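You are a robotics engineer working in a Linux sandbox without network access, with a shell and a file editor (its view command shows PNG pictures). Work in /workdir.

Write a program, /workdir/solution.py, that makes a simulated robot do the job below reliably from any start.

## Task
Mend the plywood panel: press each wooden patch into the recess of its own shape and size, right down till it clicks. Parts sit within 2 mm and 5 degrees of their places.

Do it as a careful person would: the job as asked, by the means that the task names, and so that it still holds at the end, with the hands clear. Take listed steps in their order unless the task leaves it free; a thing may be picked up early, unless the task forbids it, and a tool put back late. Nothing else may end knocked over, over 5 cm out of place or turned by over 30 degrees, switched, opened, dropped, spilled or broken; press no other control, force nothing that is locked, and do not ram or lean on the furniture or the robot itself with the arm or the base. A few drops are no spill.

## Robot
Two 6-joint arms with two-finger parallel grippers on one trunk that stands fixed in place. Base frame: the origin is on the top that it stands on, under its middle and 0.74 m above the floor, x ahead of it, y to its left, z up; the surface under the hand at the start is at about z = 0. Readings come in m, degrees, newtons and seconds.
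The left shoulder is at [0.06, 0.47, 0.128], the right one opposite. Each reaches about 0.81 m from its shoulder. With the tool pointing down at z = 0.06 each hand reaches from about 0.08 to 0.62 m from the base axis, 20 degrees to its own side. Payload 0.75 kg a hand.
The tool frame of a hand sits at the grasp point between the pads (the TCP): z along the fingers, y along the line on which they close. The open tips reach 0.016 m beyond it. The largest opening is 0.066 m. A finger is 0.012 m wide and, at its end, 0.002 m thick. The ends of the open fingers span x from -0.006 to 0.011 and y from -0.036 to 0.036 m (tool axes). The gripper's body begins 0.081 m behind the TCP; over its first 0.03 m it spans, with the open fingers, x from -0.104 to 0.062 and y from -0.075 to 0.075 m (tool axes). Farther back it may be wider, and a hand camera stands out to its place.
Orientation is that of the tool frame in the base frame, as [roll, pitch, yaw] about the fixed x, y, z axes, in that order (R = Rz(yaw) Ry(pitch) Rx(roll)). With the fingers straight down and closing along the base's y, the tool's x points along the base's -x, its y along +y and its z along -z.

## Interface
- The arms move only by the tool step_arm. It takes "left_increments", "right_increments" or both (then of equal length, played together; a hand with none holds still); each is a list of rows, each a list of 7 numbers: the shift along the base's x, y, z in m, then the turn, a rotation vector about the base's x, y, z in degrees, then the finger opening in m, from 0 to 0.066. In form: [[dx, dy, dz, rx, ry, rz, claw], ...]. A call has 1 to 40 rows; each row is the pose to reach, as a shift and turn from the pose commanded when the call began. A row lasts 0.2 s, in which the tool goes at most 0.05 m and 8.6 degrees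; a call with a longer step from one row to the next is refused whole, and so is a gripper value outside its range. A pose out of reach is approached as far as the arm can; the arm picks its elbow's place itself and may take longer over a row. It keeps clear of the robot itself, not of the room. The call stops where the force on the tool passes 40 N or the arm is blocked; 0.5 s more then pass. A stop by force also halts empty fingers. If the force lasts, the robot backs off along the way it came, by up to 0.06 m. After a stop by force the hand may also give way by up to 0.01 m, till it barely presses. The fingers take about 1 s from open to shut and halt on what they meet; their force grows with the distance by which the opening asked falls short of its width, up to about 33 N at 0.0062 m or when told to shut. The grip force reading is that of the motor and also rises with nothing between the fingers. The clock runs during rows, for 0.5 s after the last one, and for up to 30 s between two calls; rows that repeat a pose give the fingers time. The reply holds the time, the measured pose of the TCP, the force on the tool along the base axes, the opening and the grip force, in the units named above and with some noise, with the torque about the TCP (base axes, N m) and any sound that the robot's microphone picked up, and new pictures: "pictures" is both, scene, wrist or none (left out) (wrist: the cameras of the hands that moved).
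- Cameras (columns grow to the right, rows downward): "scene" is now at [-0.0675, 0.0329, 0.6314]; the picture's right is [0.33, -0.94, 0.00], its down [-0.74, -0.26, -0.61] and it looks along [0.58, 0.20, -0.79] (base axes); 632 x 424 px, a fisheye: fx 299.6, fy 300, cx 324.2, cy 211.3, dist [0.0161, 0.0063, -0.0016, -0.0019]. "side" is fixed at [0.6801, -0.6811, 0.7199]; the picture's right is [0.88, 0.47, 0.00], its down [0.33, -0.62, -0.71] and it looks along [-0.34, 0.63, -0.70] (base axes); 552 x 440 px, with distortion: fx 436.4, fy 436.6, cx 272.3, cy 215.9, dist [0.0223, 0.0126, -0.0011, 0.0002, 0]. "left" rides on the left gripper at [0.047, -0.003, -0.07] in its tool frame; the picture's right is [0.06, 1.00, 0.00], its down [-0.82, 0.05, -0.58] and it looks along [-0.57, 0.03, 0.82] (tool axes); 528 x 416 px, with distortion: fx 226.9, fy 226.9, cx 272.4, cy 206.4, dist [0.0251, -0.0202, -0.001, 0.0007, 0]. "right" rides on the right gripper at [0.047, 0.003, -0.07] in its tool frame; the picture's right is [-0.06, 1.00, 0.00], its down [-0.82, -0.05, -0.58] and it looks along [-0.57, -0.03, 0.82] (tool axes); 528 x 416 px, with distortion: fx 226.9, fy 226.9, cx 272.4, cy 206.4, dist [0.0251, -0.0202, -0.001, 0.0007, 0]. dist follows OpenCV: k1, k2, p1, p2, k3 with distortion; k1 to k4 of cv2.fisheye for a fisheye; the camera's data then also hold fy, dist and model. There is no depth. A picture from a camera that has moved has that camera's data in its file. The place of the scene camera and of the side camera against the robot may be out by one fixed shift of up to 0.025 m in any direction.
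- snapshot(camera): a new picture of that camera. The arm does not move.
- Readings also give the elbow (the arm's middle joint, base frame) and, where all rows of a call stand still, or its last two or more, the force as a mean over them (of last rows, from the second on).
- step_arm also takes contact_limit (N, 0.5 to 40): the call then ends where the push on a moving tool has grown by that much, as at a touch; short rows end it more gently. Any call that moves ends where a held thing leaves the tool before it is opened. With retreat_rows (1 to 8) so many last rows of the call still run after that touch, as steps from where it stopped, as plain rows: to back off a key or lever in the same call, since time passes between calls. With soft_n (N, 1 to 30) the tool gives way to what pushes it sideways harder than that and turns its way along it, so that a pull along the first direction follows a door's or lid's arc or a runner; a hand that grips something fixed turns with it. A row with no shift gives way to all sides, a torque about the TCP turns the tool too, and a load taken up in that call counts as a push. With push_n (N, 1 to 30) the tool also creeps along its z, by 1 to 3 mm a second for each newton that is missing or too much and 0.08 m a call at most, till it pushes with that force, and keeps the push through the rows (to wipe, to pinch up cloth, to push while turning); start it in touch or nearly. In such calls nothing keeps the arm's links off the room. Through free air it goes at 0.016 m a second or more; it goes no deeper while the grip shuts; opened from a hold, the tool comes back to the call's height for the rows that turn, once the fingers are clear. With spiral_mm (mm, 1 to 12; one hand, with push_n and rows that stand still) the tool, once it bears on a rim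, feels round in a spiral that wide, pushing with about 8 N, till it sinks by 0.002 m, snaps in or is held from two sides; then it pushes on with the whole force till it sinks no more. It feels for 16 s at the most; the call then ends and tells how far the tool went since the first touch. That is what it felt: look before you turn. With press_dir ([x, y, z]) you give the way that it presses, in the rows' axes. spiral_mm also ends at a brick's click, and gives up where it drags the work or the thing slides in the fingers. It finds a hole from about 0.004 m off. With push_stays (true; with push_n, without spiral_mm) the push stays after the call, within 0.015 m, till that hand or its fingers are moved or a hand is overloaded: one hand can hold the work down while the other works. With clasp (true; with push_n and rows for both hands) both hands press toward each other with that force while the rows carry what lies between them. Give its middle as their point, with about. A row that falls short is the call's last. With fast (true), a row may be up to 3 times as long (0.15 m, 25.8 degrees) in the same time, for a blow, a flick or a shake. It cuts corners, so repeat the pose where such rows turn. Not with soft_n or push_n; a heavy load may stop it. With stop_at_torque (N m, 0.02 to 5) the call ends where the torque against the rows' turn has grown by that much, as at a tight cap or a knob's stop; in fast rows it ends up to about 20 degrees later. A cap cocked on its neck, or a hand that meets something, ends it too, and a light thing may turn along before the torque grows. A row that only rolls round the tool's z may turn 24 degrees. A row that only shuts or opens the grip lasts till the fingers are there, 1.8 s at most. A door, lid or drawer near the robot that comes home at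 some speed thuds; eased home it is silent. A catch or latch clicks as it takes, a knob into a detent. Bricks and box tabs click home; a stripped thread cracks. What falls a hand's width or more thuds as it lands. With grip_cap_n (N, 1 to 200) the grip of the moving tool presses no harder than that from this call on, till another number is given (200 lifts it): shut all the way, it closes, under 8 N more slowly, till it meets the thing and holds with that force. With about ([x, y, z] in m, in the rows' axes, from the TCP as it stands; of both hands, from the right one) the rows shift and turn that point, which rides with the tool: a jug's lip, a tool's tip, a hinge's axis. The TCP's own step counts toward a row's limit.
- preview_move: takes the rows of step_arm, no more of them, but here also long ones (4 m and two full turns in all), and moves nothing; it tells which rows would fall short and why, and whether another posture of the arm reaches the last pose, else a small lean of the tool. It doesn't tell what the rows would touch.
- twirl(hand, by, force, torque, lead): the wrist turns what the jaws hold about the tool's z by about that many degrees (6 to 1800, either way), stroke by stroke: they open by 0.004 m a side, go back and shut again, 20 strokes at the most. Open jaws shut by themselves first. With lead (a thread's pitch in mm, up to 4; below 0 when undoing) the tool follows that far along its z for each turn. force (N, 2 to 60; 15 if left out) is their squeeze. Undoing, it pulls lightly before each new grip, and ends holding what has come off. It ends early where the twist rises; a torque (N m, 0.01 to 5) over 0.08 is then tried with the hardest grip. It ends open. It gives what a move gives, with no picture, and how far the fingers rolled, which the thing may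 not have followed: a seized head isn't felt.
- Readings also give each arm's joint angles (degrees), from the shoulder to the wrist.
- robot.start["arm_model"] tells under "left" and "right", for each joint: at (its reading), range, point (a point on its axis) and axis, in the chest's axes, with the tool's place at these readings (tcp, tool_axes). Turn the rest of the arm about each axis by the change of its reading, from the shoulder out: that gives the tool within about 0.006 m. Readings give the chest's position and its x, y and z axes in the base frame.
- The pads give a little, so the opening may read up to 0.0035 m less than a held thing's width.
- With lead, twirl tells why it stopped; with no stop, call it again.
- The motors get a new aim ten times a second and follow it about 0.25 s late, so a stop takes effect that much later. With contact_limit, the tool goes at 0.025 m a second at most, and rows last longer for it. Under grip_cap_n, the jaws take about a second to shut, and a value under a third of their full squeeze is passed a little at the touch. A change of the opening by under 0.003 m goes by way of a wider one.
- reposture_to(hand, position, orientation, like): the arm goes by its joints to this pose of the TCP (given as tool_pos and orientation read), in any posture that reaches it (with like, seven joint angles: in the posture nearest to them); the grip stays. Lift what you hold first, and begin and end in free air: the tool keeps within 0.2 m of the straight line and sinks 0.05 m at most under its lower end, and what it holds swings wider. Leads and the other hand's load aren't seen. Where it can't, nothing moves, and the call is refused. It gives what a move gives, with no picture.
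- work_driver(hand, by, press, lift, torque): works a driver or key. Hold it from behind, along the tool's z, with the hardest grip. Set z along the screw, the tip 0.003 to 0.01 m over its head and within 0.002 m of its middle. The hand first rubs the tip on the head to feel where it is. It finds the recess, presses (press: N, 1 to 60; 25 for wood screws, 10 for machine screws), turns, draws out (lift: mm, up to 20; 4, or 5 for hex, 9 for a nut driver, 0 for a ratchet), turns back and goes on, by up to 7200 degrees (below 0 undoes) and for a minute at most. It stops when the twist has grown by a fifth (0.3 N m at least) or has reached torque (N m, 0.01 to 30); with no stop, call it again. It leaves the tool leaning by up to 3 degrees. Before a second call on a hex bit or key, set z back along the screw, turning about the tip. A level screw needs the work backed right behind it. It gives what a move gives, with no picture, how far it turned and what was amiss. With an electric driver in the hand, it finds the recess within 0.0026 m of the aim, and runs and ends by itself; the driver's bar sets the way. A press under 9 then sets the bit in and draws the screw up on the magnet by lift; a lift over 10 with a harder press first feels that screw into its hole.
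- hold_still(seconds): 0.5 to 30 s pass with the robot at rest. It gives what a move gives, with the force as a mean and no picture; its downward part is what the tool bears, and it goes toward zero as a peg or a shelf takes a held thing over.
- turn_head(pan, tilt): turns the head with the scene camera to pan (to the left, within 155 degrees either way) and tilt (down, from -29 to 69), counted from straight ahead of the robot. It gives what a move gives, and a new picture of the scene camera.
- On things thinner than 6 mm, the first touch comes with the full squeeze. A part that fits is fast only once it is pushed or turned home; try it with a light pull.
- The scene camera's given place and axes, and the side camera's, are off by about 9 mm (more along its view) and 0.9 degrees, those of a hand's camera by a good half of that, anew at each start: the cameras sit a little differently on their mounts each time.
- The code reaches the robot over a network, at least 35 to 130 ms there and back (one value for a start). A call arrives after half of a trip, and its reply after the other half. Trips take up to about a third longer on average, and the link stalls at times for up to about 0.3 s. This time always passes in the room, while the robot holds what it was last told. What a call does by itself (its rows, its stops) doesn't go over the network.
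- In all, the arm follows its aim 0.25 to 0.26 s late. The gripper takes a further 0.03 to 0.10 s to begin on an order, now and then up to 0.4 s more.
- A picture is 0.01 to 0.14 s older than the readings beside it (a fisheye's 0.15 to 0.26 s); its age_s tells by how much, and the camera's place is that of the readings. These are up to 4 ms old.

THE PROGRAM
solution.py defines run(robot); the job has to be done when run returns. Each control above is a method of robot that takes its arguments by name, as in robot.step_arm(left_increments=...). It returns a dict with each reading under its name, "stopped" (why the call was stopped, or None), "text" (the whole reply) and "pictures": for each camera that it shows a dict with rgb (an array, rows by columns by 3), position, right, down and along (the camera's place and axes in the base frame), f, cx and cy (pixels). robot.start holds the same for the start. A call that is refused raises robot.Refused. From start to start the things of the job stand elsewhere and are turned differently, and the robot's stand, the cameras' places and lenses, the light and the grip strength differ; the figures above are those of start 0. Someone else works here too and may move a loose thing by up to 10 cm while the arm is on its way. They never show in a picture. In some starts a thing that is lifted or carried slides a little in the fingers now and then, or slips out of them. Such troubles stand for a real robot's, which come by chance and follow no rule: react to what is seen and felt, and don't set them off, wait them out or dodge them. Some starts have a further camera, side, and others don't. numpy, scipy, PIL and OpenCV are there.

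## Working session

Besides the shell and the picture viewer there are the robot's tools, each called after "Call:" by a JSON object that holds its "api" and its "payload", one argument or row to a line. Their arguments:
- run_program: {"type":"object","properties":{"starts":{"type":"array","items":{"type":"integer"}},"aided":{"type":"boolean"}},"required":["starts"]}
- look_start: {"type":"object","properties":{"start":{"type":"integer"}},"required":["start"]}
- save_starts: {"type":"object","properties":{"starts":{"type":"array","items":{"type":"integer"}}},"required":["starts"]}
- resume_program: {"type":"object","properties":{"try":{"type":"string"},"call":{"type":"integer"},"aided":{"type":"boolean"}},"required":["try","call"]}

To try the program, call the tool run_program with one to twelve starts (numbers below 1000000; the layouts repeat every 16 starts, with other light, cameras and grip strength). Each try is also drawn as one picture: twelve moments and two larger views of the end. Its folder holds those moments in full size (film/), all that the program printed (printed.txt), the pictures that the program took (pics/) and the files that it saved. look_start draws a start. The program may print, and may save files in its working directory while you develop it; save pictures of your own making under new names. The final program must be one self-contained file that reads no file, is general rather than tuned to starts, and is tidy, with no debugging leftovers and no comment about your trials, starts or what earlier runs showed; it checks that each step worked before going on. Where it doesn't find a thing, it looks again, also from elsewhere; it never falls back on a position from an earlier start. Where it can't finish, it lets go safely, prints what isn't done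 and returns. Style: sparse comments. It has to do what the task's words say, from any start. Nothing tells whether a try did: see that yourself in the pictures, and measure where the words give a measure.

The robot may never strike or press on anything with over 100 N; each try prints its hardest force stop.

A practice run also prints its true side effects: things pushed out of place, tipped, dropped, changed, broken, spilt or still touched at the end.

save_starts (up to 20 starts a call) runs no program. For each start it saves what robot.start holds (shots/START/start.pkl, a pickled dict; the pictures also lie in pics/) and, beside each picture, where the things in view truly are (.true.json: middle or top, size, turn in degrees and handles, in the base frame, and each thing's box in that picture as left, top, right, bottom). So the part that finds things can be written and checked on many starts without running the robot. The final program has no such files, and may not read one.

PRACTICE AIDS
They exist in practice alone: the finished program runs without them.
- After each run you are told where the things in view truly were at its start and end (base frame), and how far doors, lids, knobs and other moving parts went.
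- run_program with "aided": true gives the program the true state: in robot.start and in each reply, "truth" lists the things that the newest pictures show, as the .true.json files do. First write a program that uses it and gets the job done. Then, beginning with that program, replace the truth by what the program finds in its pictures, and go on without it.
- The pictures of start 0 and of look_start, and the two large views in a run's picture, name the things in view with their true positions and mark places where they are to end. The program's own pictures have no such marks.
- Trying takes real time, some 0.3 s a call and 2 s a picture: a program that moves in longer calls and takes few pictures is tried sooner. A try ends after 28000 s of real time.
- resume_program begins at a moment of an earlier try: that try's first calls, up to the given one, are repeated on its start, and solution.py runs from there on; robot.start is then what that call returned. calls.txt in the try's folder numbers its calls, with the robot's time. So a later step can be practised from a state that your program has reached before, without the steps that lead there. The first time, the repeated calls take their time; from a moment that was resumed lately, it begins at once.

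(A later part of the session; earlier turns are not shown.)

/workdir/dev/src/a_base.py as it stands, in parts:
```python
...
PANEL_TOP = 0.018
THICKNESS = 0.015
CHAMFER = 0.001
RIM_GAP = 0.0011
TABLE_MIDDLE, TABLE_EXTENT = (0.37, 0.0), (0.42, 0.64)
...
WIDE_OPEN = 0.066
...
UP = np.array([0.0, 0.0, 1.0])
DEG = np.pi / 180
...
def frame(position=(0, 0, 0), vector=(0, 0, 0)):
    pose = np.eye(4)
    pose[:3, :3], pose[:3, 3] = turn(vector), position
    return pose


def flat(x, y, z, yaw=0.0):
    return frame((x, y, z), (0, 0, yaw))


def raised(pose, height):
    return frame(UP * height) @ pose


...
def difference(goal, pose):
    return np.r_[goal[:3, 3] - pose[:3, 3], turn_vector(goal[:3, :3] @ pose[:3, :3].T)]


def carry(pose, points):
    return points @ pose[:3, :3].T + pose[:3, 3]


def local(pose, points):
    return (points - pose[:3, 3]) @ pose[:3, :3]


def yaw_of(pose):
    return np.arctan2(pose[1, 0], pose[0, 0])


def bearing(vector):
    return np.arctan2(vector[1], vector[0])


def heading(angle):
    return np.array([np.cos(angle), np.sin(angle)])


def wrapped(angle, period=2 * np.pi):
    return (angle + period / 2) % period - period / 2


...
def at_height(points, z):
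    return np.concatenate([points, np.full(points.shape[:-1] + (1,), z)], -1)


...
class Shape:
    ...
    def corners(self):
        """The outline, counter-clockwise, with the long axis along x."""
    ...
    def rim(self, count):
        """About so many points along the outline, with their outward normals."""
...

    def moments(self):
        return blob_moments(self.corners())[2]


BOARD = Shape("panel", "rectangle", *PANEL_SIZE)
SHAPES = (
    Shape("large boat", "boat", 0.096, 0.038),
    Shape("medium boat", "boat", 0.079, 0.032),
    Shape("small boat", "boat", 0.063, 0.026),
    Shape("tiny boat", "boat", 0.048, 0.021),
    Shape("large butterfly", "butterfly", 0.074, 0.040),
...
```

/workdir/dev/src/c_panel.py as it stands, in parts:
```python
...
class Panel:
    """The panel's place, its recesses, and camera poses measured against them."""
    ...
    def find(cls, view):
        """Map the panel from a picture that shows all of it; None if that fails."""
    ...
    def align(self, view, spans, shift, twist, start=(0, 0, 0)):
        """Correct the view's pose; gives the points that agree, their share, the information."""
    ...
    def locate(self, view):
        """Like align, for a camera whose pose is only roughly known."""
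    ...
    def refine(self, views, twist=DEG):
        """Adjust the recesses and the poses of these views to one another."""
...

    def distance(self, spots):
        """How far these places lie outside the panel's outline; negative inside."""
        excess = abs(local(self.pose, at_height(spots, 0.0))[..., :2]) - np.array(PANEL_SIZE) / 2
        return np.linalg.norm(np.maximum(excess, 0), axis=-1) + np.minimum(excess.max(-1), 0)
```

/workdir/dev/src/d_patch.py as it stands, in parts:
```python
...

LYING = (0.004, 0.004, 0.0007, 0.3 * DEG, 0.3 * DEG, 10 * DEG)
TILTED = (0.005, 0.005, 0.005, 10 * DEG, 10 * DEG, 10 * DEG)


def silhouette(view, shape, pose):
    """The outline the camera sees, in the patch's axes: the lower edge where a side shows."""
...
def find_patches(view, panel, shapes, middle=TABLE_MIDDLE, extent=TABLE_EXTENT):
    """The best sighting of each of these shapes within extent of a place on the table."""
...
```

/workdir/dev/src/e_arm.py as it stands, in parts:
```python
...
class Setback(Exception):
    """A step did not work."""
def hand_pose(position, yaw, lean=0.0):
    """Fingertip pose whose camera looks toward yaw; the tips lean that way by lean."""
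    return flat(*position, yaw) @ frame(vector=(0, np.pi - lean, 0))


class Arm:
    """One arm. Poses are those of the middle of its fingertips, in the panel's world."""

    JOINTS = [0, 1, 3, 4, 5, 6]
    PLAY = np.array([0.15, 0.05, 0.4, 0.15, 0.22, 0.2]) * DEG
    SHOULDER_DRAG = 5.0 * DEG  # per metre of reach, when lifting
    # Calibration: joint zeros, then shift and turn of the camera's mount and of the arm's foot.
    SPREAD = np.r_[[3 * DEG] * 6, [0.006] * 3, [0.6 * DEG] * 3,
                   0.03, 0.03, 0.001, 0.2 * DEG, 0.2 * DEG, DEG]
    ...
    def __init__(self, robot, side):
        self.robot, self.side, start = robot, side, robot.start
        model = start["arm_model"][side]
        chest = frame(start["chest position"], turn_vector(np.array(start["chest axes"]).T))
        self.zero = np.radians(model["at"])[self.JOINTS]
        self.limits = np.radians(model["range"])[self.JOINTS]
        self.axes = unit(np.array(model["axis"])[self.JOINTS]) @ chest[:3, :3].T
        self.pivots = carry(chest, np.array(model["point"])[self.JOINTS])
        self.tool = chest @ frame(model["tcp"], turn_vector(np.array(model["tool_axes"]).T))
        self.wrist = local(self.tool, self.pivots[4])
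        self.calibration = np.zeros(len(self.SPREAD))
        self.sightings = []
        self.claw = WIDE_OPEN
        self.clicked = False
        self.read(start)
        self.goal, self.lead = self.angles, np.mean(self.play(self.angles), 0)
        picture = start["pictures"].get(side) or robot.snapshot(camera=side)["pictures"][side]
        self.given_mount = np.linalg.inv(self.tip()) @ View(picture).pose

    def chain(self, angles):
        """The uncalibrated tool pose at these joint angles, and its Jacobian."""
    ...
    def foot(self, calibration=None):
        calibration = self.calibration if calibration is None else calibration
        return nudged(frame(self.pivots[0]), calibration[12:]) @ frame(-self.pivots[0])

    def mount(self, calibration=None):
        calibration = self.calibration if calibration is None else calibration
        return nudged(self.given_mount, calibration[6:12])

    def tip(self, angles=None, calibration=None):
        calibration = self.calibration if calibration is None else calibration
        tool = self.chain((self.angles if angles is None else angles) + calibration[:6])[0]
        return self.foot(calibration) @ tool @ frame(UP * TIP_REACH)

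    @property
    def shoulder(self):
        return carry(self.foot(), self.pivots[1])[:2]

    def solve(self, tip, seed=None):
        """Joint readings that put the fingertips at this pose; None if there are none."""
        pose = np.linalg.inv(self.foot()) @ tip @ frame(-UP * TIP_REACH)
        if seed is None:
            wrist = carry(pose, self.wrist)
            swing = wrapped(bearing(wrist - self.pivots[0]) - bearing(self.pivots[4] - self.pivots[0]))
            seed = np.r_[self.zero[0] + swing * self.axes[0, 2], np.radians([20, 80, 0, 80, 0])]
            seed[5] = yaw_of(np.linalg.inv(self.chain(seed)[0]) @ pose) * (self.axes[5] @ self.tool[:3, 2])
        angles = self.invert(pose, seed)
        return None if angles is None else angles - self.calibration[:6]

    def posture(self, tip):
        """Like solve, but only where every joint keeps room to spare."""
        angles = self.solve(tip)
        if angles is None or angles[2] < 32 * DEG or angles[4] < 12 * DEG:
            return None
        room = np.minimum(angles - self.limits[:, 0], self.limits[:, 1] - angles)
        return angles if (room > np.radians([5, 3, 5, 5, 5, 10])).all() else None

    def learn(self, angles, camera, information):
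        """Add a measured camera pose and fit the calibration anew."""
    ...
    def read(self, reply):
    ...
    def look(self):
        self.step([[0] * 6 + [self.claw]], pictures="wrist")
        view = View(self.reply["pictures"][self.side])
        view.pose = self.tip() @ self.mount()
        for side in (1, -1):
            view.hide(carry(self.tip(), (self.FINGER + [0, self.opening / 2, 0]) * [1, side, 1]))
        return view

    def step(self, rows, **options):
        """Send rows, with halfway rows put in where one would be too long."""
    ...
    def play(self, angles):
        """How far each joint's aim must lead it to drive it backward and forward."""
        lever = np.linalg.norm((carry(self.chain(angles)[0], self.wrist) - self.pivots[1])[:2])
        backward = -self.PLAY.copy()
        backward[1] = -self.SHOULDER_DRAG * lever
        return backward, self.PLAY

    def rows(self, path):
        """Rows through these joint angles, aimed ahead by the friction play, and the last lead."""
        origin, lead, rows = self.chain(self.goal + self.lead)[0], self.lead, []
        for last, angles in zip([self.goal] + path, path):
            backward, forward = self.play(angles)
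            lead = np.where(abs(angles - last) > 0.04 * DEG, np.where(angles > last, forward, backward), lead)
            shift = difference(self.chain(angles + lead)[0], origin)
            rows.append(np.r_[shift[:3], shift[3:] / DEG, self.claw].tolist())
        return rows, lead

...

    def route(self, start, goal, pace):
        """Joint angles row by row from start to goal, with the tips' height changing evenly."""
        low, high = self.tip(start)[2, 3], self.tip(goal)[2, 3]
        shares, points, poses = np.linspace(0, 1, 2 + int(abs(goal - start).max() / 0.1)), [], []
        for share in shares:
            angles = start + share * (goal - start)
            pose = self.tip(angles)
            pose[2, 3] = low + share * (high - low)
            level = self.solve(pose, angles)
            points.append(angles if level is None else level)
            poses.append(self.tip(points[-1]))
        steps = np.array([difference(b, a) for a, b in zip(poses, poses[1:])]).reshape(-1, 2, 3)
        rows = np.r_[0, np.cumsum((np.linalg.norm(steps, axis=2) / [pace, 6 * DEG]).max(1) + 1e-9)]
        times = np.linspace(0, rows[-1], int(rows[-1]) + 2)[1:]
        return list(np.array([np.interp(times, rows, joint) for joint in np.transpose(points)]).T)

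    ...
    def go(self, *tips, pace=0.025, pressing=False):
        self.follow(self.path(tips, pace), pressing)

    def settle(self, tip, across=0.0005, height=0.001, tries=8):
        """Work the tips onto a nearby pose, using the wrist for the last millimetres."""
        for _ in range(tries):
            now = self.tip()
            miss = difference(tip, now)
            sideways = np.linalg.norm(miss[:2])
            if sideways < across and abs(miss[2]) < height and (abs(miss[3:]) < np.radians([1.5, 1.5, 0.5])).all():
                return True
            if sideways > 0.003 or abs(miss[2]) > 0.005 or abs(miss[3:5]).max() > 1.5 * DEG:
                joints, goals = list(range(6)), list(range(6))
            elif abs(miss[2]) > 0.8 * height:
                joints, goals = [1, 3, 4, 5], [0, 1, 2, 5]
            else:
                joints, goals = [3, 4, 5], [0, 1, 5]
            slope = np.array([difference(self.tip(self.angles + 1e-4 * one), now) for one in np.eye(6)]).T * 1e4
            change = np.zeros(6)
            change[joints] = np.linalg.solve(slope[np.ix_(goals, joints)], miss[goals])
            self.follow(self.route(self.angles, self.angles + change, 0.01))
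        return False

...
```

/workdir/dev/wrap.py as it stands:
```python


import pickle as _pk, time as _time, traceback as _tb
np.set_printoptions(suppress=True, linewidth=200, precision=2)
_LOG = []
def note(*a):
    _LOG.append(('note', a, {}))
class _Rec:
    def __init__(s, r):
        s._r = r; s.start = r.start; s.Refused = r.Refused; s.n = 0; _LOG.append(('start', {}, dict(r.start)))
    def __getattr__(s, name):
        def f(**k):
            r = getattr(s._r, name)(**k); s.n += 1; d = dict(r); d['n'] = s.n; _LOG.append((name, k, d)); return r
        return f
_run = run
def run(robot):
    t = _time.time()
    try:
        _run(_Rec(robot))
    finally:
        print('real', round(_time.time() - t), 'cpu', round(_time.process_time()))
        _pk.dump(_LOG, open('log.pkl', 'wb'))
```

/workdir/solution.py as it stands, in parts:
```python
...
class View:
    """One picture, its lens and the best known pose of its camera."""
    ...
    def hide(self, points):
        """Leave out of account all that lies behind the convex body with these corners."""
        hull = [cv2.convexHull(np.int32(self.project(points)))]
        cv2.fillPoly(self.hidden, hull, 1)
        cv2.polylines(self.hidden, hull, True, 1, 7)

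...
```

```bash
cd /workdir/dev; python3 - <<'E'
p='/workdir/dev/src/a_base.py'; s=open(p).read()
s=s.replace("CHAMFER = 0.001\n","RECESS_DEPTH = 0.006\nCHAMFER = 0.001\n")
s=s.replace('''    def moments(self):''','''    def body(self, pose):
        return carry(pose, np.vstack([at_height(self.corners(), z * THICKNESS) for z in (-0.5, 0.5)]))

    def gap(self, pose, points):
        """The least distance of these points from the outline, seen from above; negative inside."""
        outline = np.float32(carry(pose, at_height(self.corners(), 0.0))[:, :2] * 1000)
        return min((-cv2.pointPolygonTest(outline, spot, True) / 1000
                    for spot in (points[:, :2] * 1000).tolist()), default=1.0)

    def moments(self):''')
open(p,'w').write(s)

p='/workdir/dev/src/c_panel.py'; s=open(p).read()
s=s.replace('''    def distance(self, spots):''','''    def seat(self, shape):
        """The pose of a patch's middle when it is home."""
        return raised(self.recesses[shape], THICKNESS / 2 - RECESS_DEPTH)

    def distance(self, spots):''')
open(p,'w').write(s)

p='/workdir/dev/src/e_arm.py'; s=open(p).read()
s=s.replace('''class Arm:''','''def backed(tip, distance):
    return tip @ frame(-UP * distance)


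class Arm:''')
s=s.replace('''    def posture(self, tip):''','''    def posture(self, tip, bend=28 * DEG):''').replace("angles[2] < 32 * DEG","angles[2] < bend")
s=s.replace('''        if seed is None:
            wrist = carry(pose, self.wrist)
''','''        wrist = carry(pose, self.wrist)
        if np.linalg.norm(wrist - self.pivots[1]) > self.span:
            return None
        if seed is None:
''').replace('''        self.calibration = np.zeros(len''','''        self.span = np.linalg.norm(self.pivots[[1, 4]] - self.pivots[2], axis=1).sum()
        self.calibration = np.zeros(len''')
s=s.replace('''    def solve(self, tip''','''    def reach(self, spots):
        return np.linalg.norm(spots - self.shoulder, axis=-1)

    def solve(self, tip''')
a=s.index("    def rows(self"); b=s.index("    def route")
s=s[:a]+'''    def aims(self, path):
        """What the motors must aim at for the joints to pass through these angles."""
        lead, aims = self.lead, []
        for last, angles in zip([self.goal] + path, path):
            backward, forward = self.play(angles)
            lead = np.where(abs(angles - last) > 0.04 * DEG, np.where(angles > last, forward, backward), lead)
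            aims.append(angles + lead)
        return aims

    def rows(self, aims):
        origin = self.chain(self.goal + self.lead)[0]
        shifts = [difference(self.chain(aim)[0], origin) for aim in aims]
        return [np.r_[shift[:3], shift[3:] / DEG, self.claw].tolist() for shift in shifts]

    def follow(self, path, pressing=False):
        """Run through joint angles. When pressing, the goal stays beyond what stops the hand."""
        for first in range(0, len(path), 26):
            part = path[first:first + 26]
            aims = self.aims(part + part[-1:])
            self.step(self.rows(aims))
            if pressing and not self.reply["stopped"]:
                self.goal, self.lead = part[-1], aims[-1] - part[-1]
                continue
            self.goal, self.lead = self.angles, np.clip(aims[-1] - self.angles, *self.play(self.angles))
            if self.reply["stopped"]:
                raise Setback(self.reply["stopped"])

    def relax(self):
        """Stop pressing, and stay in place."""
        aim = self.angles + np.mean(self.play(self.angles), 0)
        self.step(self.rows([aim]))
        self.goal, self.lead = self.angles, aim - self.angles

'''+s[b:]
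s=s.replace('''    def settle(self''','''    def clears_robot(self, tip):
        """Whether the hand can come in to this pose without meeting its own foot or the trunk."""
        if self.reach(tip[:2, 3]) > 0.25 and np.linalg.norm(tip[:2, 3] - self.foot()[:2, 3]) > 0.2:
            return True
        path = self.path([backed(tip, 0.07)], 0.05)[::-3][::-1] + [self.solve(backed(tip, d)) for d in (0.03, 0)]
        preview = self.robot.preview_move(**{self.side + "_increments": self.rows(self.aims(path))})
        return self.side + " hand would fall short" not in preview

    def settle(self''')
open(p,'w').write(s+"\n\n")
E
cat > src/f_plan.py <<'E'
# ---------------------------------------------------------------- choosing poses

HOVER = 0.07
CARRY_HEIGHT = 0.05
LEANS = np.radians([0, 10, -10, 20, -20, 30, -30, 38, -36, 46])
FINGER_END = np.array([[x, y * (0.003 + 0.4 * z), -z] for z in (0, 0.007, 0.015, 0.025, 0.04)
                       for x in (-0.0065, 0, 0.007 + 0.2 * z) for y in (0, 1)])
GRIPPER_BODY = np.array([[x, y * half, -0.097] for x, half in ((0.062, 0.075), (-0.104, 0.03)) for y in (-1, 0, 1)])


def hand_points(tip, opening):
    fingers = [(FINGER_END + [0, opening / 2, 0]) * [1, side, 1] for side in (1, -1)]
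    return carry(tip, np.vstack(fingers + [GRIPPER_BODY]))


def grasp_pose(patch, yaw, lean):
    """Fingertips round a patch's middle; an upright hand leaves the part that sinks in free."""
    height = (RECESS_DEPTH + 0.0015 if abs(lean) < 25 * DEG else 0.004) + 0.0065 * abs(np.sin(lean))
    ahead = (THICKNESS - height) / 2 * np.tan(lean) * heading(yaw)
    return hand_pose(patch[:3, 3] + np.r_[ahead, height - THICKNESS / 2], yaw, lean)


class Bench:
    """What lies where, and the hand poses that suit it. A grip is a patch's pose in the hand."""

    def __init__(self, panel, arms):
        self.panel, self.arms = panel, arms
        self.loose = {}

    def owner(self, shape):
        return min(self.arms, key=lambda arm: arm.reach(self.panel.seat(shape)[:2, 3]))

    def clearance(self, points):
        """How far these points stay from the sides of the panel and the patches."""
        things = [(shape, self.panel.seat(shape)) for shape in self.panel.filled] + list(self.loose.items())
        gaps = [shape.gap(pose, points[points[:, 2] < pose[2, 3] + THICKNESS / 2 + 0.003])
                for shape, pose in things if np.linalg.norm(points[0] - pose[:3, 3]) < 0.2]
        beside = points[points[:, 2] < PANEL_TOP + 0.001]
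        return min(gaps + [BOARD.gap(self.panel.pose, beside) / 3])  # cleats stand round the panel

    def seating(self, arm, shape, grip, bend=30 * DEG):
        """The pose in which this arm best lays the held patch into its recess, or None."""
        if arm is not self.owner(shape):
            bend += 12 * DEG
        options = []
        for angle in np.arange(0, 360, 20 if shape.kind == "round" else 180):
            seat = self.panel.seat(shape) @ flat(0, 0, 0, angle * DEG)
            angles = arm.posture(seat @ np.linalg.inv(grip), bend)
            if angles is not None:
                options.append((abs(angles[5]) + 3 * abs(angles[3]), seat))
        return min(options, key=lambda option: option[0])[1] if options else None

    def grasps(self, arm, shape):
        """Fingertip poses for a loose patch, with their costs: square and upright is best."""
        patch = self.loose[shape]
        outward, reach = bearing(patch[:2, 3] - arm.shoulder), arm.reach(patch[:2, 3])
        axis = outward if shape.kind == "round" else yaw_of(patch)
        for lean in LEANS:
            grip = np.linalg.inv(grasp_pose(np.eye(4), 0, lean))
            direct = abs(lean) < 25 * DEG and self.seating(arm, shape, grip, 42 * DEG) is not None
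            for angle in np.arange(0, 360, 10) * DEG:
                skew = 0 if shape.kind == "round" else abs(wrapped(angle, np.pi))
                swivel = wrapped(axis + angle - outward)
                cramped = 0.135 + 0.045 * (abs(np.sin(swivel)) + np.sin(lean) * np.cos(swivel)) - reach
                cost = (abs(lean) + 1.5 * skew + 0.05 * abs(swivel)) / (10 * DEG) + 400 * max(cramped, 0)
                if skew > DEG or not direct:
                    cost += 3 if arm is self.owner(shape) else 1.5
                yield cost, grasp_pose(patch, axis + angle, lean)

    def grasp(self, shape):
        """The arm, fingertip pose and opening with which to take a loose patch."""
        spot, owner = self.loose[shape][:2, 3], self.owner(shape)
        openings = np.arange(WIDE_OPEN, shape.width + 0.004, -0.004)[::-1]
        for arm in sorted(self.arms, key=lambda arm: (max(arm.reach(spot), 0.56), arm is not owner)):
            for _, tip in sorted(self.grasps(arm, shape), key=lambda option: option[0]):
                if arm.posture(tip) is None or arm.posture(backed(tip, HOVER)) is None:
                    continue
                room = [min(self.clearance(hand_points(tip, opening)), 0.008) for opening in openings]
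                if max(room) > 0.002 and arm.clears_robot(tip):
                    return arm, tip, openings[np.argmax(room)]
        raise Setback("no hand can get at it")

    def resting(self, arm, shape, grip):
        """A free place on the table for the held patch, as handy as can be for its owner."""
        owner, here = self.owner(shape), arm.tip()[:2, 3]
        spots = np.array(list(product(np.arange(0.07, 0.62, 0.015), np.arange(-0.5, 0.5, 0.02))))
        spots = spots[(self.panel.distance(spots) > shape.width / 2 + 0.027) & (arm.reach(spots) > 0.22)]
        for other, pose in self.loose.items():
            spots = spots[np.linalg.norm(spots - pose[:2, 3], axis=1) > (shape.length + other.length) / 2 + 0.025]
        trunk = np.linalg.norm(spots - arm.foot()[:2, 3], axis=1)
        costs = (np.maximum(abs(owner.reach(spots) - 0.37) - 0.13, 0) + np.maximum(arm.reach(spots) - 0.52, 0)
                 + 2 * np.maximum(0.135 - trunk, 0) + 0.3 * np.maximum(0.07 - self.panel.distance(spots), 0)
                 + 0.05 * np.linalg.norm(spots - here, axis=1))
        for spot in spots[np.argsort(costs)]:
            for angle in np.radians([0, 180, 20, 160, -20, 200]):
                pose = flat(*spot, THICKNESS / 2, bearing(spot - arm.shoulder) + angle)
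                tip = pose @ np.linalg.inv(grip)
                if (arm.posture(tip, 36 * DEG) is not None and arm.posture(backed(tip, HOVER)) is not None
                        and self.clearance(shape.body(pose)) > 0.0085
                        and self.clearance(hand_points(tip, arm.opening + 0.012)) > 0.003 and arm.clears_robot(tip)):
                    return pose
        raise Setback("there is no free place for it")


E
cat > src/g_job.py <<'E'
# ---------------------------------------------------------------- doing the job

# Reach, swing, height, yaw and lean of the hand for calibrating; no yaw means facing the panel.
SIGHTING_POSES = ((0.3, 0, 0.16, None, 0), (0.5, 35, 0.12, None, 0), (0.52, 10, 0.07, -90, 0), (0.5, 0, 0.1, 0, 15),
                  (0.45, -20, 0.07, 10, 0), (0.5, 0, 0.12, 90, -10), (0.2, 0, 0.15, None, 10))
TURNS_PER_PATCH = 12


class Job:
    def __init__(self, robot):
        self.robot = robot
        self.arms = [Arm(robot, side) for side in ("left", "right")]
        self.arm = self.arms[0]
        self.panel = self.bench = None
        self.held = self.grip = None
        self.mirages = []

    def park(self, arms):
        for arm in arms:
            rest = hand_pose([*(arm.shoulder + [0.24, 0]), 0.22], 0)
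            if np.linalg.norm(difference(rest, arm.tip())) > 0.1:
                arm.claw = WIDE_OPEN
                arm.go(rest)

    def take_turn(self, arm):
        self.park([other for other in self.arms if other is not arm])
        self.arm = arm

    def map_panel(self):
        self.park(self.arms)
        for pan, tilt in ((0, 55), (-15, 48), (15, 62), (0, 42)):
            self.panel = Panel.find(View(self.robot.turn_head(pan=pan, tilt=tilt)["pictures"]["scene"]))
            if self.panel:
                break
        else:
            raise Setback("the panel was not found")
        self.panel.refine([view for arm in self.arms for view in self.calibrate(arm)])
        self.bench = Bench(self.panel, self.arms)

    def calibrate(self, arm):
        """Let an arm's camera sight the panel from several postures; gives the views."""
        self.take_turn(arm)
        middle, views = self.panel.pose[:2, 3], []
        toward = bearing(middle - arm.shoulder)
        sense = -np.sign(toward) * DEG
        for reach, swing, height, yaw, lean in SIGHTING_POSES:
            spot = arm.shoulder + reach * heading(toward + sense * swing)
            yaw = bearing(middle - spot) if yaw is None else toward + sense * yaw
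            arm.go(hand_pose([*spot, height], yaw, lean * DEG))
            view = arm.look()
            agreeing, share, information = self.panel.locate(view)
            if agreeing > 80 and share > 0.6:
                arm.learn(arm.angles, view.pose, information)
                views.append(view)
        if len(views) < 4:
            raise Setback(f"the {arm.side} hand's camera does not make out the panel")
        return views

    def note(self, view, least, *region):
        """Enter the loose patches that a view shows with at least so much support."""
        shapes = [shape for shape in SHAPES if shape not in self.panel.filled]
        found = {}
        for shape, seen in find_patches(view, self.panel, shapes, *region).items():
            doubted = any(shape == other and np.linalg.norm(seen.spot - spot) < 0.015 for other, spot in self.mirages)
            if shape != self.held and seen.support > (0.8 if doubted else least):
                found[shape] = seen.pose
        self.bench.loose.update(found)
        return found

    def overview(self):
        view = View(self.robot.snapshot(camera="scene")["pictures"]["scene"])
        self.panel.align(view, (12, 8, 5, 3, 2), 0.015, 0.4 * DEG)
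        return view

    def search(self, shape):
        """Look for a patch with the arms out of the way, then from above with each hand."""
        self.park(self.arms)
        if shape in self.note(self.overview(), 0.5):
            return
        for arm, swing in product(self.arms, np.radians([-20, 0, 20, 40, 60, 80])):
            self.take_turn(arm)
            sense = -np.sign(arm.shoulder[1])
            arm.go(hand_pose([*(arm.shoulder + 0.34 * heading(sense * swing)), 0.19], sense * (swing + np.pi / 2)))
            if shape in self.note(arm.look(), 0.55):
                return
        raise Setback("it is nowhere to be seen")

    def approach(self, shape):
        """Bring a hand over a patch; gives the fingertip pose in which to grasp it."""
        loose, looked_from = self.bench.loose, None
        for _ in range(5):
            arm, tip, opening = self.bench.grasp(shape)
            miss = difference(backed(tip, HOVER), arm.tip())
            if arm is looked_from and np.linalg.norm(miss[:3]) < 0.02 and np.linalg.norm(miss[3:]) < 0.4:
                arm.claw = opening
                return tip
            self.take_turn(arm)
            arm.claw = WIDE_OPEN
            arm.go(backed(tip, HOVER))
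            looked_from = arm
            if shape not in self.note(arm.look(), 0.6, loose[shape][:2, 3], 0.14):
                self.mirages.append((shape, loose.pop(shape)[:2, 3]))
                raise Setback("it is not where it was seen")
        raise Setback("it does not stay in one place")

    def pick(self, shape):
        tip = self.approach(shape)
        arm, expected = self.arm, self.bench.loose[shape]
        arm.go(backed(tip, 0.022), pace=0.015)
        arm.settle(backed(tip, 0.018), 0.002, 0.004)
        arm.settle(tip, 0.001, 0.0008)
        seen = trace(arm.look(), shape, expected, LYING, 0.005)
        if seen.support < 0.35 or np.linalg.norm(difference(tip, arm.tip())[:3]) > 0.007:
            raise Setback("the fingers are not round it")
        arm.grip(0)
        del self.bench.loose[shape]
        facing = bearing(np.cross(arm.tip()[:3, 1], UP))
        skew = 0 if shape.kind == "round" else wrapped(yaw_of(seen.pose) - facing, np.pi)
        self.held, self.grip = shape, np.linalg.inv(arm.tip()) @ flat(*seen.pose[:3, 3], facing + skew)
        self.grip[1, 3] = 0
        if not arm.holding:
            raise Setback("the fingers shut on nothing")
        lifted = raised(backed(arm.tip(), 0.02), 0.02)
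        lifted = raised(lifted, max(CARRY_HEIGHT - lifted[2, 3], 0))
        arm.go(backed(arm.tip(), 0.02), lifted, pace=0.012)
        view, pose = arm.look(), arm.tip() @ self.grip
        fits = [trace(view, shape, pose @ flat(0, 0, 0, -skew * share), HELD) for share in np.linspace(0, 1, 5)]
        self.grip = np.linalg.inv(arm.tip()) @ max(fits, key=lambda fit: fit.support).pose
        self.check_grip(view)

    def check_grip(self, view):
        """Measure the grip anew where the picture shows that the patch slid in the fingers."""
        if not self.arm.holding:
            raise Setback("it slipped out of the fingers")
        pose = self.arm.tip() @ self.grip
        steady = trace(view, self.held, pose, np.multiply(HELD, 0.05), 0.001)
        starts = [pose @ frame((x, 0, 0), (0, pitch, 0)) for x in (0, -0.005, 0.005) for pitch in (0, -0.2, 0.2)]
        slid = max((trace(view, self.held, start, SLID) for start in starts), key=lambda fit: fit.support)
        if slid.support > steady.support + 0.15:
            self.grip = np.linalg.inv(self.arm.tip()) @ slid.pose

    def grip_suits_recess(self):
        """Whether the patch is held squarely, with its underside clear of the fingertips."""
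        fingers = local(self.grip, hand_points(np.eye(4), self.arm.opening))
        square = self.grip[1, 1] > np.cos(12 * DEG) and -self.grip[2, 2] > np.cos(25 * DEG)
        return square and 0.004 < fingers[:, 2].min() + THICKNESS / 2 < 0.012

    def let_go(self):
        arm = self.arm
        arm.relax()
        arm.grip(min(arm.opening + 0.012, WIDE_OPEN))
        self.held = None
        arm.go(backed(arm.tip(), 0.06), pace=0.015)

    def set_down(self):
        arm, shape = self.arm, self.held
        self.note(self.overview(), 0.62)
        pose = self.bench.resting(arm, shape, self.grip)
        arm.go(raised(pose @ np.linalg.inv(self.grip), CARRY_HEIGHT - THICKNESS / 2))
        self.check_grip(arm.look())
        tip = pose @ np.linalg.inv(self.grip)
        arm.go(raised(tip, 0.009), pace=0.012)
        arm.settle(raised(tip, 0.003), 0.003, 0.002)
        arm.go(raised(arm.tip(), tip[2, 3] - 0.002 - arm.tip()[2, 3]), pace=0.003, pressing=True)
        self.bench.loose[shape] = pose
        self.let_go()

    def sight_recess(self, seat):
        """Look at the recess from beside it; gives the seat as this arm's readings will find it."""
        arm, aside = self.arm, self.held.width + 0.018
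        stands = [raised(seat @ frame((0.012, side * aside, 0)), CARRY_HEIGHT - seat[2, 3]) for side in (1, -1)]
        stands = [stand @ np.linalg.inv(self.grip) for stand in stands + [raised(seat, CARRY_HEIGHT - seat[2, 3])]]
        nearer = min(stands[:2], key=lambda stand: arm.reach(stand[:2, 3]))
        arm.go(stands[2] if arm.posture(nearer) is None else nearer)
        view = arm.look()
        self.check_grip(view)
        view.hide(self.held.body(arm.tip() @ self.grip))
        for shape in self.panel.filled:
            view.hide(shape.body(self.panel.seat(shape)))
        assumed = view.pose
        agreeing = self.panel.align(view, (7, 4, 2), 0.0015, 0.2 * DEG)[0]
        return assumed @ np.linalg.inv(view.pose) @ seat if agreeing > 25 else seat

    def press(self, tip):
        """Push down toward a pose, harder by steps, till it clicks or proves stuck on the rim."""
        arm = self.arm
        start = arm.tip()
        start[:3, 3] = tip[:3, 3]
        for beyond in (0.002, 0.008, 0.016, 0.028):
            arm.go(raised(start, -beyond), pace=0.003, pressing=True)
            entered = arm.tip()[2, 3] - tip[2, 3] < RECESS_DEPTH / 2
            if arm.clicked or (beyond > 0.005 and not entered):
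                break
        return entered

    def insert(self, seat):
        arm, shape = self.arm, self.held
        arm.clicked = False
        for offset in (0, 0, 0.001, -0.001):
            found = self.sight_recess(seat)
            if not self.grip_suits_recess():
                break
            tip = found @ frame((offset, 0, 0)) @ np.linalg.inv(self.grip)
            arm.go(raised(tip, RECESS_DEPTH + 0.018), raised(tip, RECESS_DEPTH + 0.009), pace=0.012)
            arm.settle(raised(tip, RECESS_DEPTH + 0.0025), 0.0004, 0.0012)
            if self.press(tip) or arm.clicked:
                self.let_go()
                self.press_home(shape, found)
                return
            arm.relax()
            arm.go(raised(arm.tip(), 0.02), pace=0.01)
        self.set_down()

    def press_home(self, shape, seat):
        """Unless it has clicked already, press on a patch that lies in its recess."""
        arm = self.arm
        for along in (0, 0.25, -0.25):
            if arm.clicked:
                break
            top = carry(seat, np.array([along * shape.length, 0, THICKNESS / 2]))
            lean = np.clip(4.5 * (arm.reach(top[:2]) - 0.55), 0, 0.6)
            tip = hand_pose(top + UP * 0.0065 * np.sin(lean), bearing(top[:2] - arm.shoulder), lean)
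            arm.claw = 0.004
            arm.go(raised(tip, 0.03))
            arm.settle(raised(tip, 0.008), 0.0015, 0.002)
            self.press(tip)
            arm.relax()
            arm.go(raised(tip, 0.04), pace=0.012)
        if not arm.clicked:
            self.bench.loose[shape] = seat
            raise Setback("it did not click")
        self.panel.filled.add(shape)

    def advance(self, shape):
        """Bring one patch into its recess, or else to a place from where that can be done."""
        self.note(self.overview(), 0.62)
        if shape not in self.bench.loose:
            self.search(shape)
        self.pick(shape)
        seat = self.bench.seating(self.arm, shape, self.grip) if self.grip_suits_recess() else None
        if seat is None:
            self.set_down()
        else:
            self.insert(seat)

    def recover(self):
        """After a setback, end with an empty hand in free air."""
        arm = self.arm
        arm.relax()
        if self.held and not arm.holding:
            spot = (arm.tip() @ self.grip)[:2, 3]
            ground = PANEL_TOP * (self.panel.distance(spot) < 0)
            self.bench.loose[self.held] = flat(*spot, ground + THICKNESS / 2, yaw_of(arm.tip() @ self.grip))
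            self.held = None
        if arm.tip()[2, 3] < CARRY_HEIGHT - 0.005:
            arm.go(backed(arm.tip(), 0.045), pace=0.012)
        if self.held:
            self.set_down()

    def mend(self):
        turns, setbacks = dict.fromkeys(SHAPES, 0), dict.fromkeys(SHAPES, 0)

        def rank(shape):
            pose = self.bench.loose.get(shape)
            way = 2 if pose is None else np.linalg.norm(difference(pose, self.arm.tip())[:2])
            return setbacks[shape] // 3, way

        self.note(self.overview(), 0.62)
        while todo := [shape for shape in SHAPES if shape not in self.panel.filled and turns[shape] < TURNS_PER_PATCH]:
            shape = min(todo, key=rank)
            turns[shape] += 1
            try:
                self.advance(shape)
            except (Setback, self.robot.Refused) as setback:
                print(f"Setback with the {shape.name} patch: {setback}")
                setbacks[shape] += 1
                self.attempt(self.recover)

    def attempt(self, step, *arguments):
        for _ in range(3):
            try:
                step(*arguments)
                return True
            except (Setback, self.robot.Refused) as setback:
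                print(f"Setback: {setback}")
        return False


def run(robot):
    job = Job(robot)
    if job.attempt(job.map_panel):
        job.mend()
    job.attempt(job.park, job.arms)
    missing = [shape.name for shape in SHAPES if not job.panel or shape not in job.panel.filled]
    print("Not done: " + ", ".join(missing) if missing else "All patches have clicked into their recesses.")
E
python3 - <<'E'
p='/workdir/dev/src/e_arm.py'; s=open(p).read()
s=s.replace('''    def reach(self''','''    @property
    def holding(self):
        return self.claw == 0 and self.opening > 0.008

    def reach(self''')
open(p,'w').write(s)
p='/workdir/dev/src/d_patch.py'; s=open(p).read()
s=s.replace("LYING = (","# How freely a fit may shift and turn a patch, in the patch's own axes.\nLYING = (").replace("10 * DEG, 10 * DEG, 10 * DEG)\n","10 * DEG, 10 * DEG, 10 * DEG)\nHELD = (0.003, 0.0005, 0.0002, 0.2 * DEG, 0.3 * DEG, 6 * DEG)\nSLID = (0.004, 0.0005, 0.003, 0.5 * DEG, 8 * DEG, 6 * DEG)\n")
open(p,'w').write(s)
E
cat > wrap2.py <<'E'


SC = np.array([1e3] * 3 + [57.3] * 3)
def _n():
    for e in _LOG[::-1]:
        if 'n' in e[2]: return e[2]['n']
    return 0
def _truth(shape):
    for e in _LOG[::-1]:
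        if e[2].get('pictures'):
            for t in e[2].get('truth') or []:
                if t['name'] == shape.name + ' patch': return f"T{t['centre']} yaw {t['yaw']} tilt {t['tilt']}"
            return ''
def _p(pose):
    return np.r_[pose[:3, 3] * 1e3, pose[:2, 2] / DEG, yaw_of(pose) / DEG].round(1)
def _g(grip):
    return _p(frame(vector=(0, np.pi, 0)) @ grip)
def _hook(cls, name, after=None, before=None):
    old = getattr(cls, name)
    def new(self, *a, **k):
        if before: before(self, *a, **k)
        t = _time.process_time(); r = old(self, *a, **k); _hook.dt = _time.process_time() - t
        if after: after(self, r, *a, **k)
        return r
    setattr(cls, name, new)
_TR = []
_trace = trace
def trace(*a, **k):
    r = _trace(*a, **k); _TR.append(r); del _TR[:-20]; return r
_hook(Arm, 'look', lambda s, v: note('look', _n(), s.side, v.pose, s.tip(), s.opening))
_hook(Arm, 'settle', lambda s, r, tip, *a: print(f'    [{_n()}] settle', r, _n() - s._n0, difference(s.tip(), tip) * SC), lambda s, *a: setattr(s, '_n0', _n()))
_hook(Arm, 'learn', None, lambda s, q, cam, info: print(f'  [{_n()}] cal', s.side, difference(cam, s.tip() @ s.mount()) * SC))
_hook(Job, 'map_panel', lambda s, r: (note('cal', {a.side: (a.calibration, a.sightings) for a in s.arms}, s.panel.pose, {k.name: p for k, p in s.panel.recesses.items()}),
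      [print(a.side, a.calibration * np.r_[[57.3] * 6, SC, SC]) for a in s.arms]))
_hook(Job, 'advance', None, lambda s, sh: print(f'[{_n()}] t={s.arm.reply["time_s"]} == {sh.name}'))
_hook(Job, 'note', lambda s, r, v, least, *reg: (note('note', _n(), v.pose, [k.name for k in s.panel.filled], reg), reg and print(f'  [{_n()}] seen', {k.name: round(max(x.support for x in find_patches.all if x.shape == k), 2) for k in r})))
_hook(Bench, 'grasp', lambda s, r, sh: print(f'  [{_n()}] grasp', r[0].side, 'patch', _p(s.loose[sh]), 'r', round(r[0].reach(r[1][:2, 3]), 3), 'lean', round(np.arcsin(r[1][2, 0]) / -DEG), 'open', round(r[2] * 1e3), np.degrees(r[0].solve(r[1])).round(), f'{_hook.dt:.1f}s'))
_hook(Bench, 'resting', lambda s, r, *a: print(f'  [{_n()}] rest', _p(r), f'{_hook.dt:.1f}s'))
_hook(Arm, 'grip', lambda s, r, o: o == 0 and print(f'  [{_n()}] shut', s.opening, 'seen', round(_TR[-1].support, 2), _g(np.linalg.inv(s.tip()) @ _TR[-1].pose)))
def _cg(s, r, v):
    best = max(_TR[-9:], key=lambda f: f.support); note('grip', _n(), s.held.name, s._g0, s.grip)
    print(f'  [{_n()}] grip', _g(s._g0), f'steady {_TR[-10].support:.2f} slid {best.support:.2f}', _g(np.linalg.inv(s.arm.tip()) @ best.pose), 'CHANGED' * (s._g0 is not s.grip), s.arm.opening, _truth(s.held))
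_hook(Job, 'check_grip', _cg, lambda s, v: setattr(s, '_g0', s.grip))
_hook(Job, 'sight_recess', lambda s, r, seat: print(f'  [{_n()}] drift', difference(r, seat) * SC))
_hook(Job, 'press', lambda s, r, tip: print(f'  [{_n()}] press', r, 'CLICK' * s.arm.clicked, _n() - s._n0, difference(s.arm.tip(), tip) * SC, s.arm.reply[s.arm.side + '_force']), lambda s, *a: setattr(s, '_n0', _n()))
_hook(Job, 'search', None, lambda s, sh: print(f'  [{_n()}] SEARCH'))
E
cat > mk.sh <<'E'
cd /workdir/dev
if [ "$1" = final ]; then cat src/[a-g]_*.py > ../solution.py; else cat src/[a-g]_*.py wrap.py wrap2.py > ../solution.py; fi
cd ..; python3 -c "import solution"; rm -rf __pycache__
E
sh mk.sh
```

```text
(no output)
```

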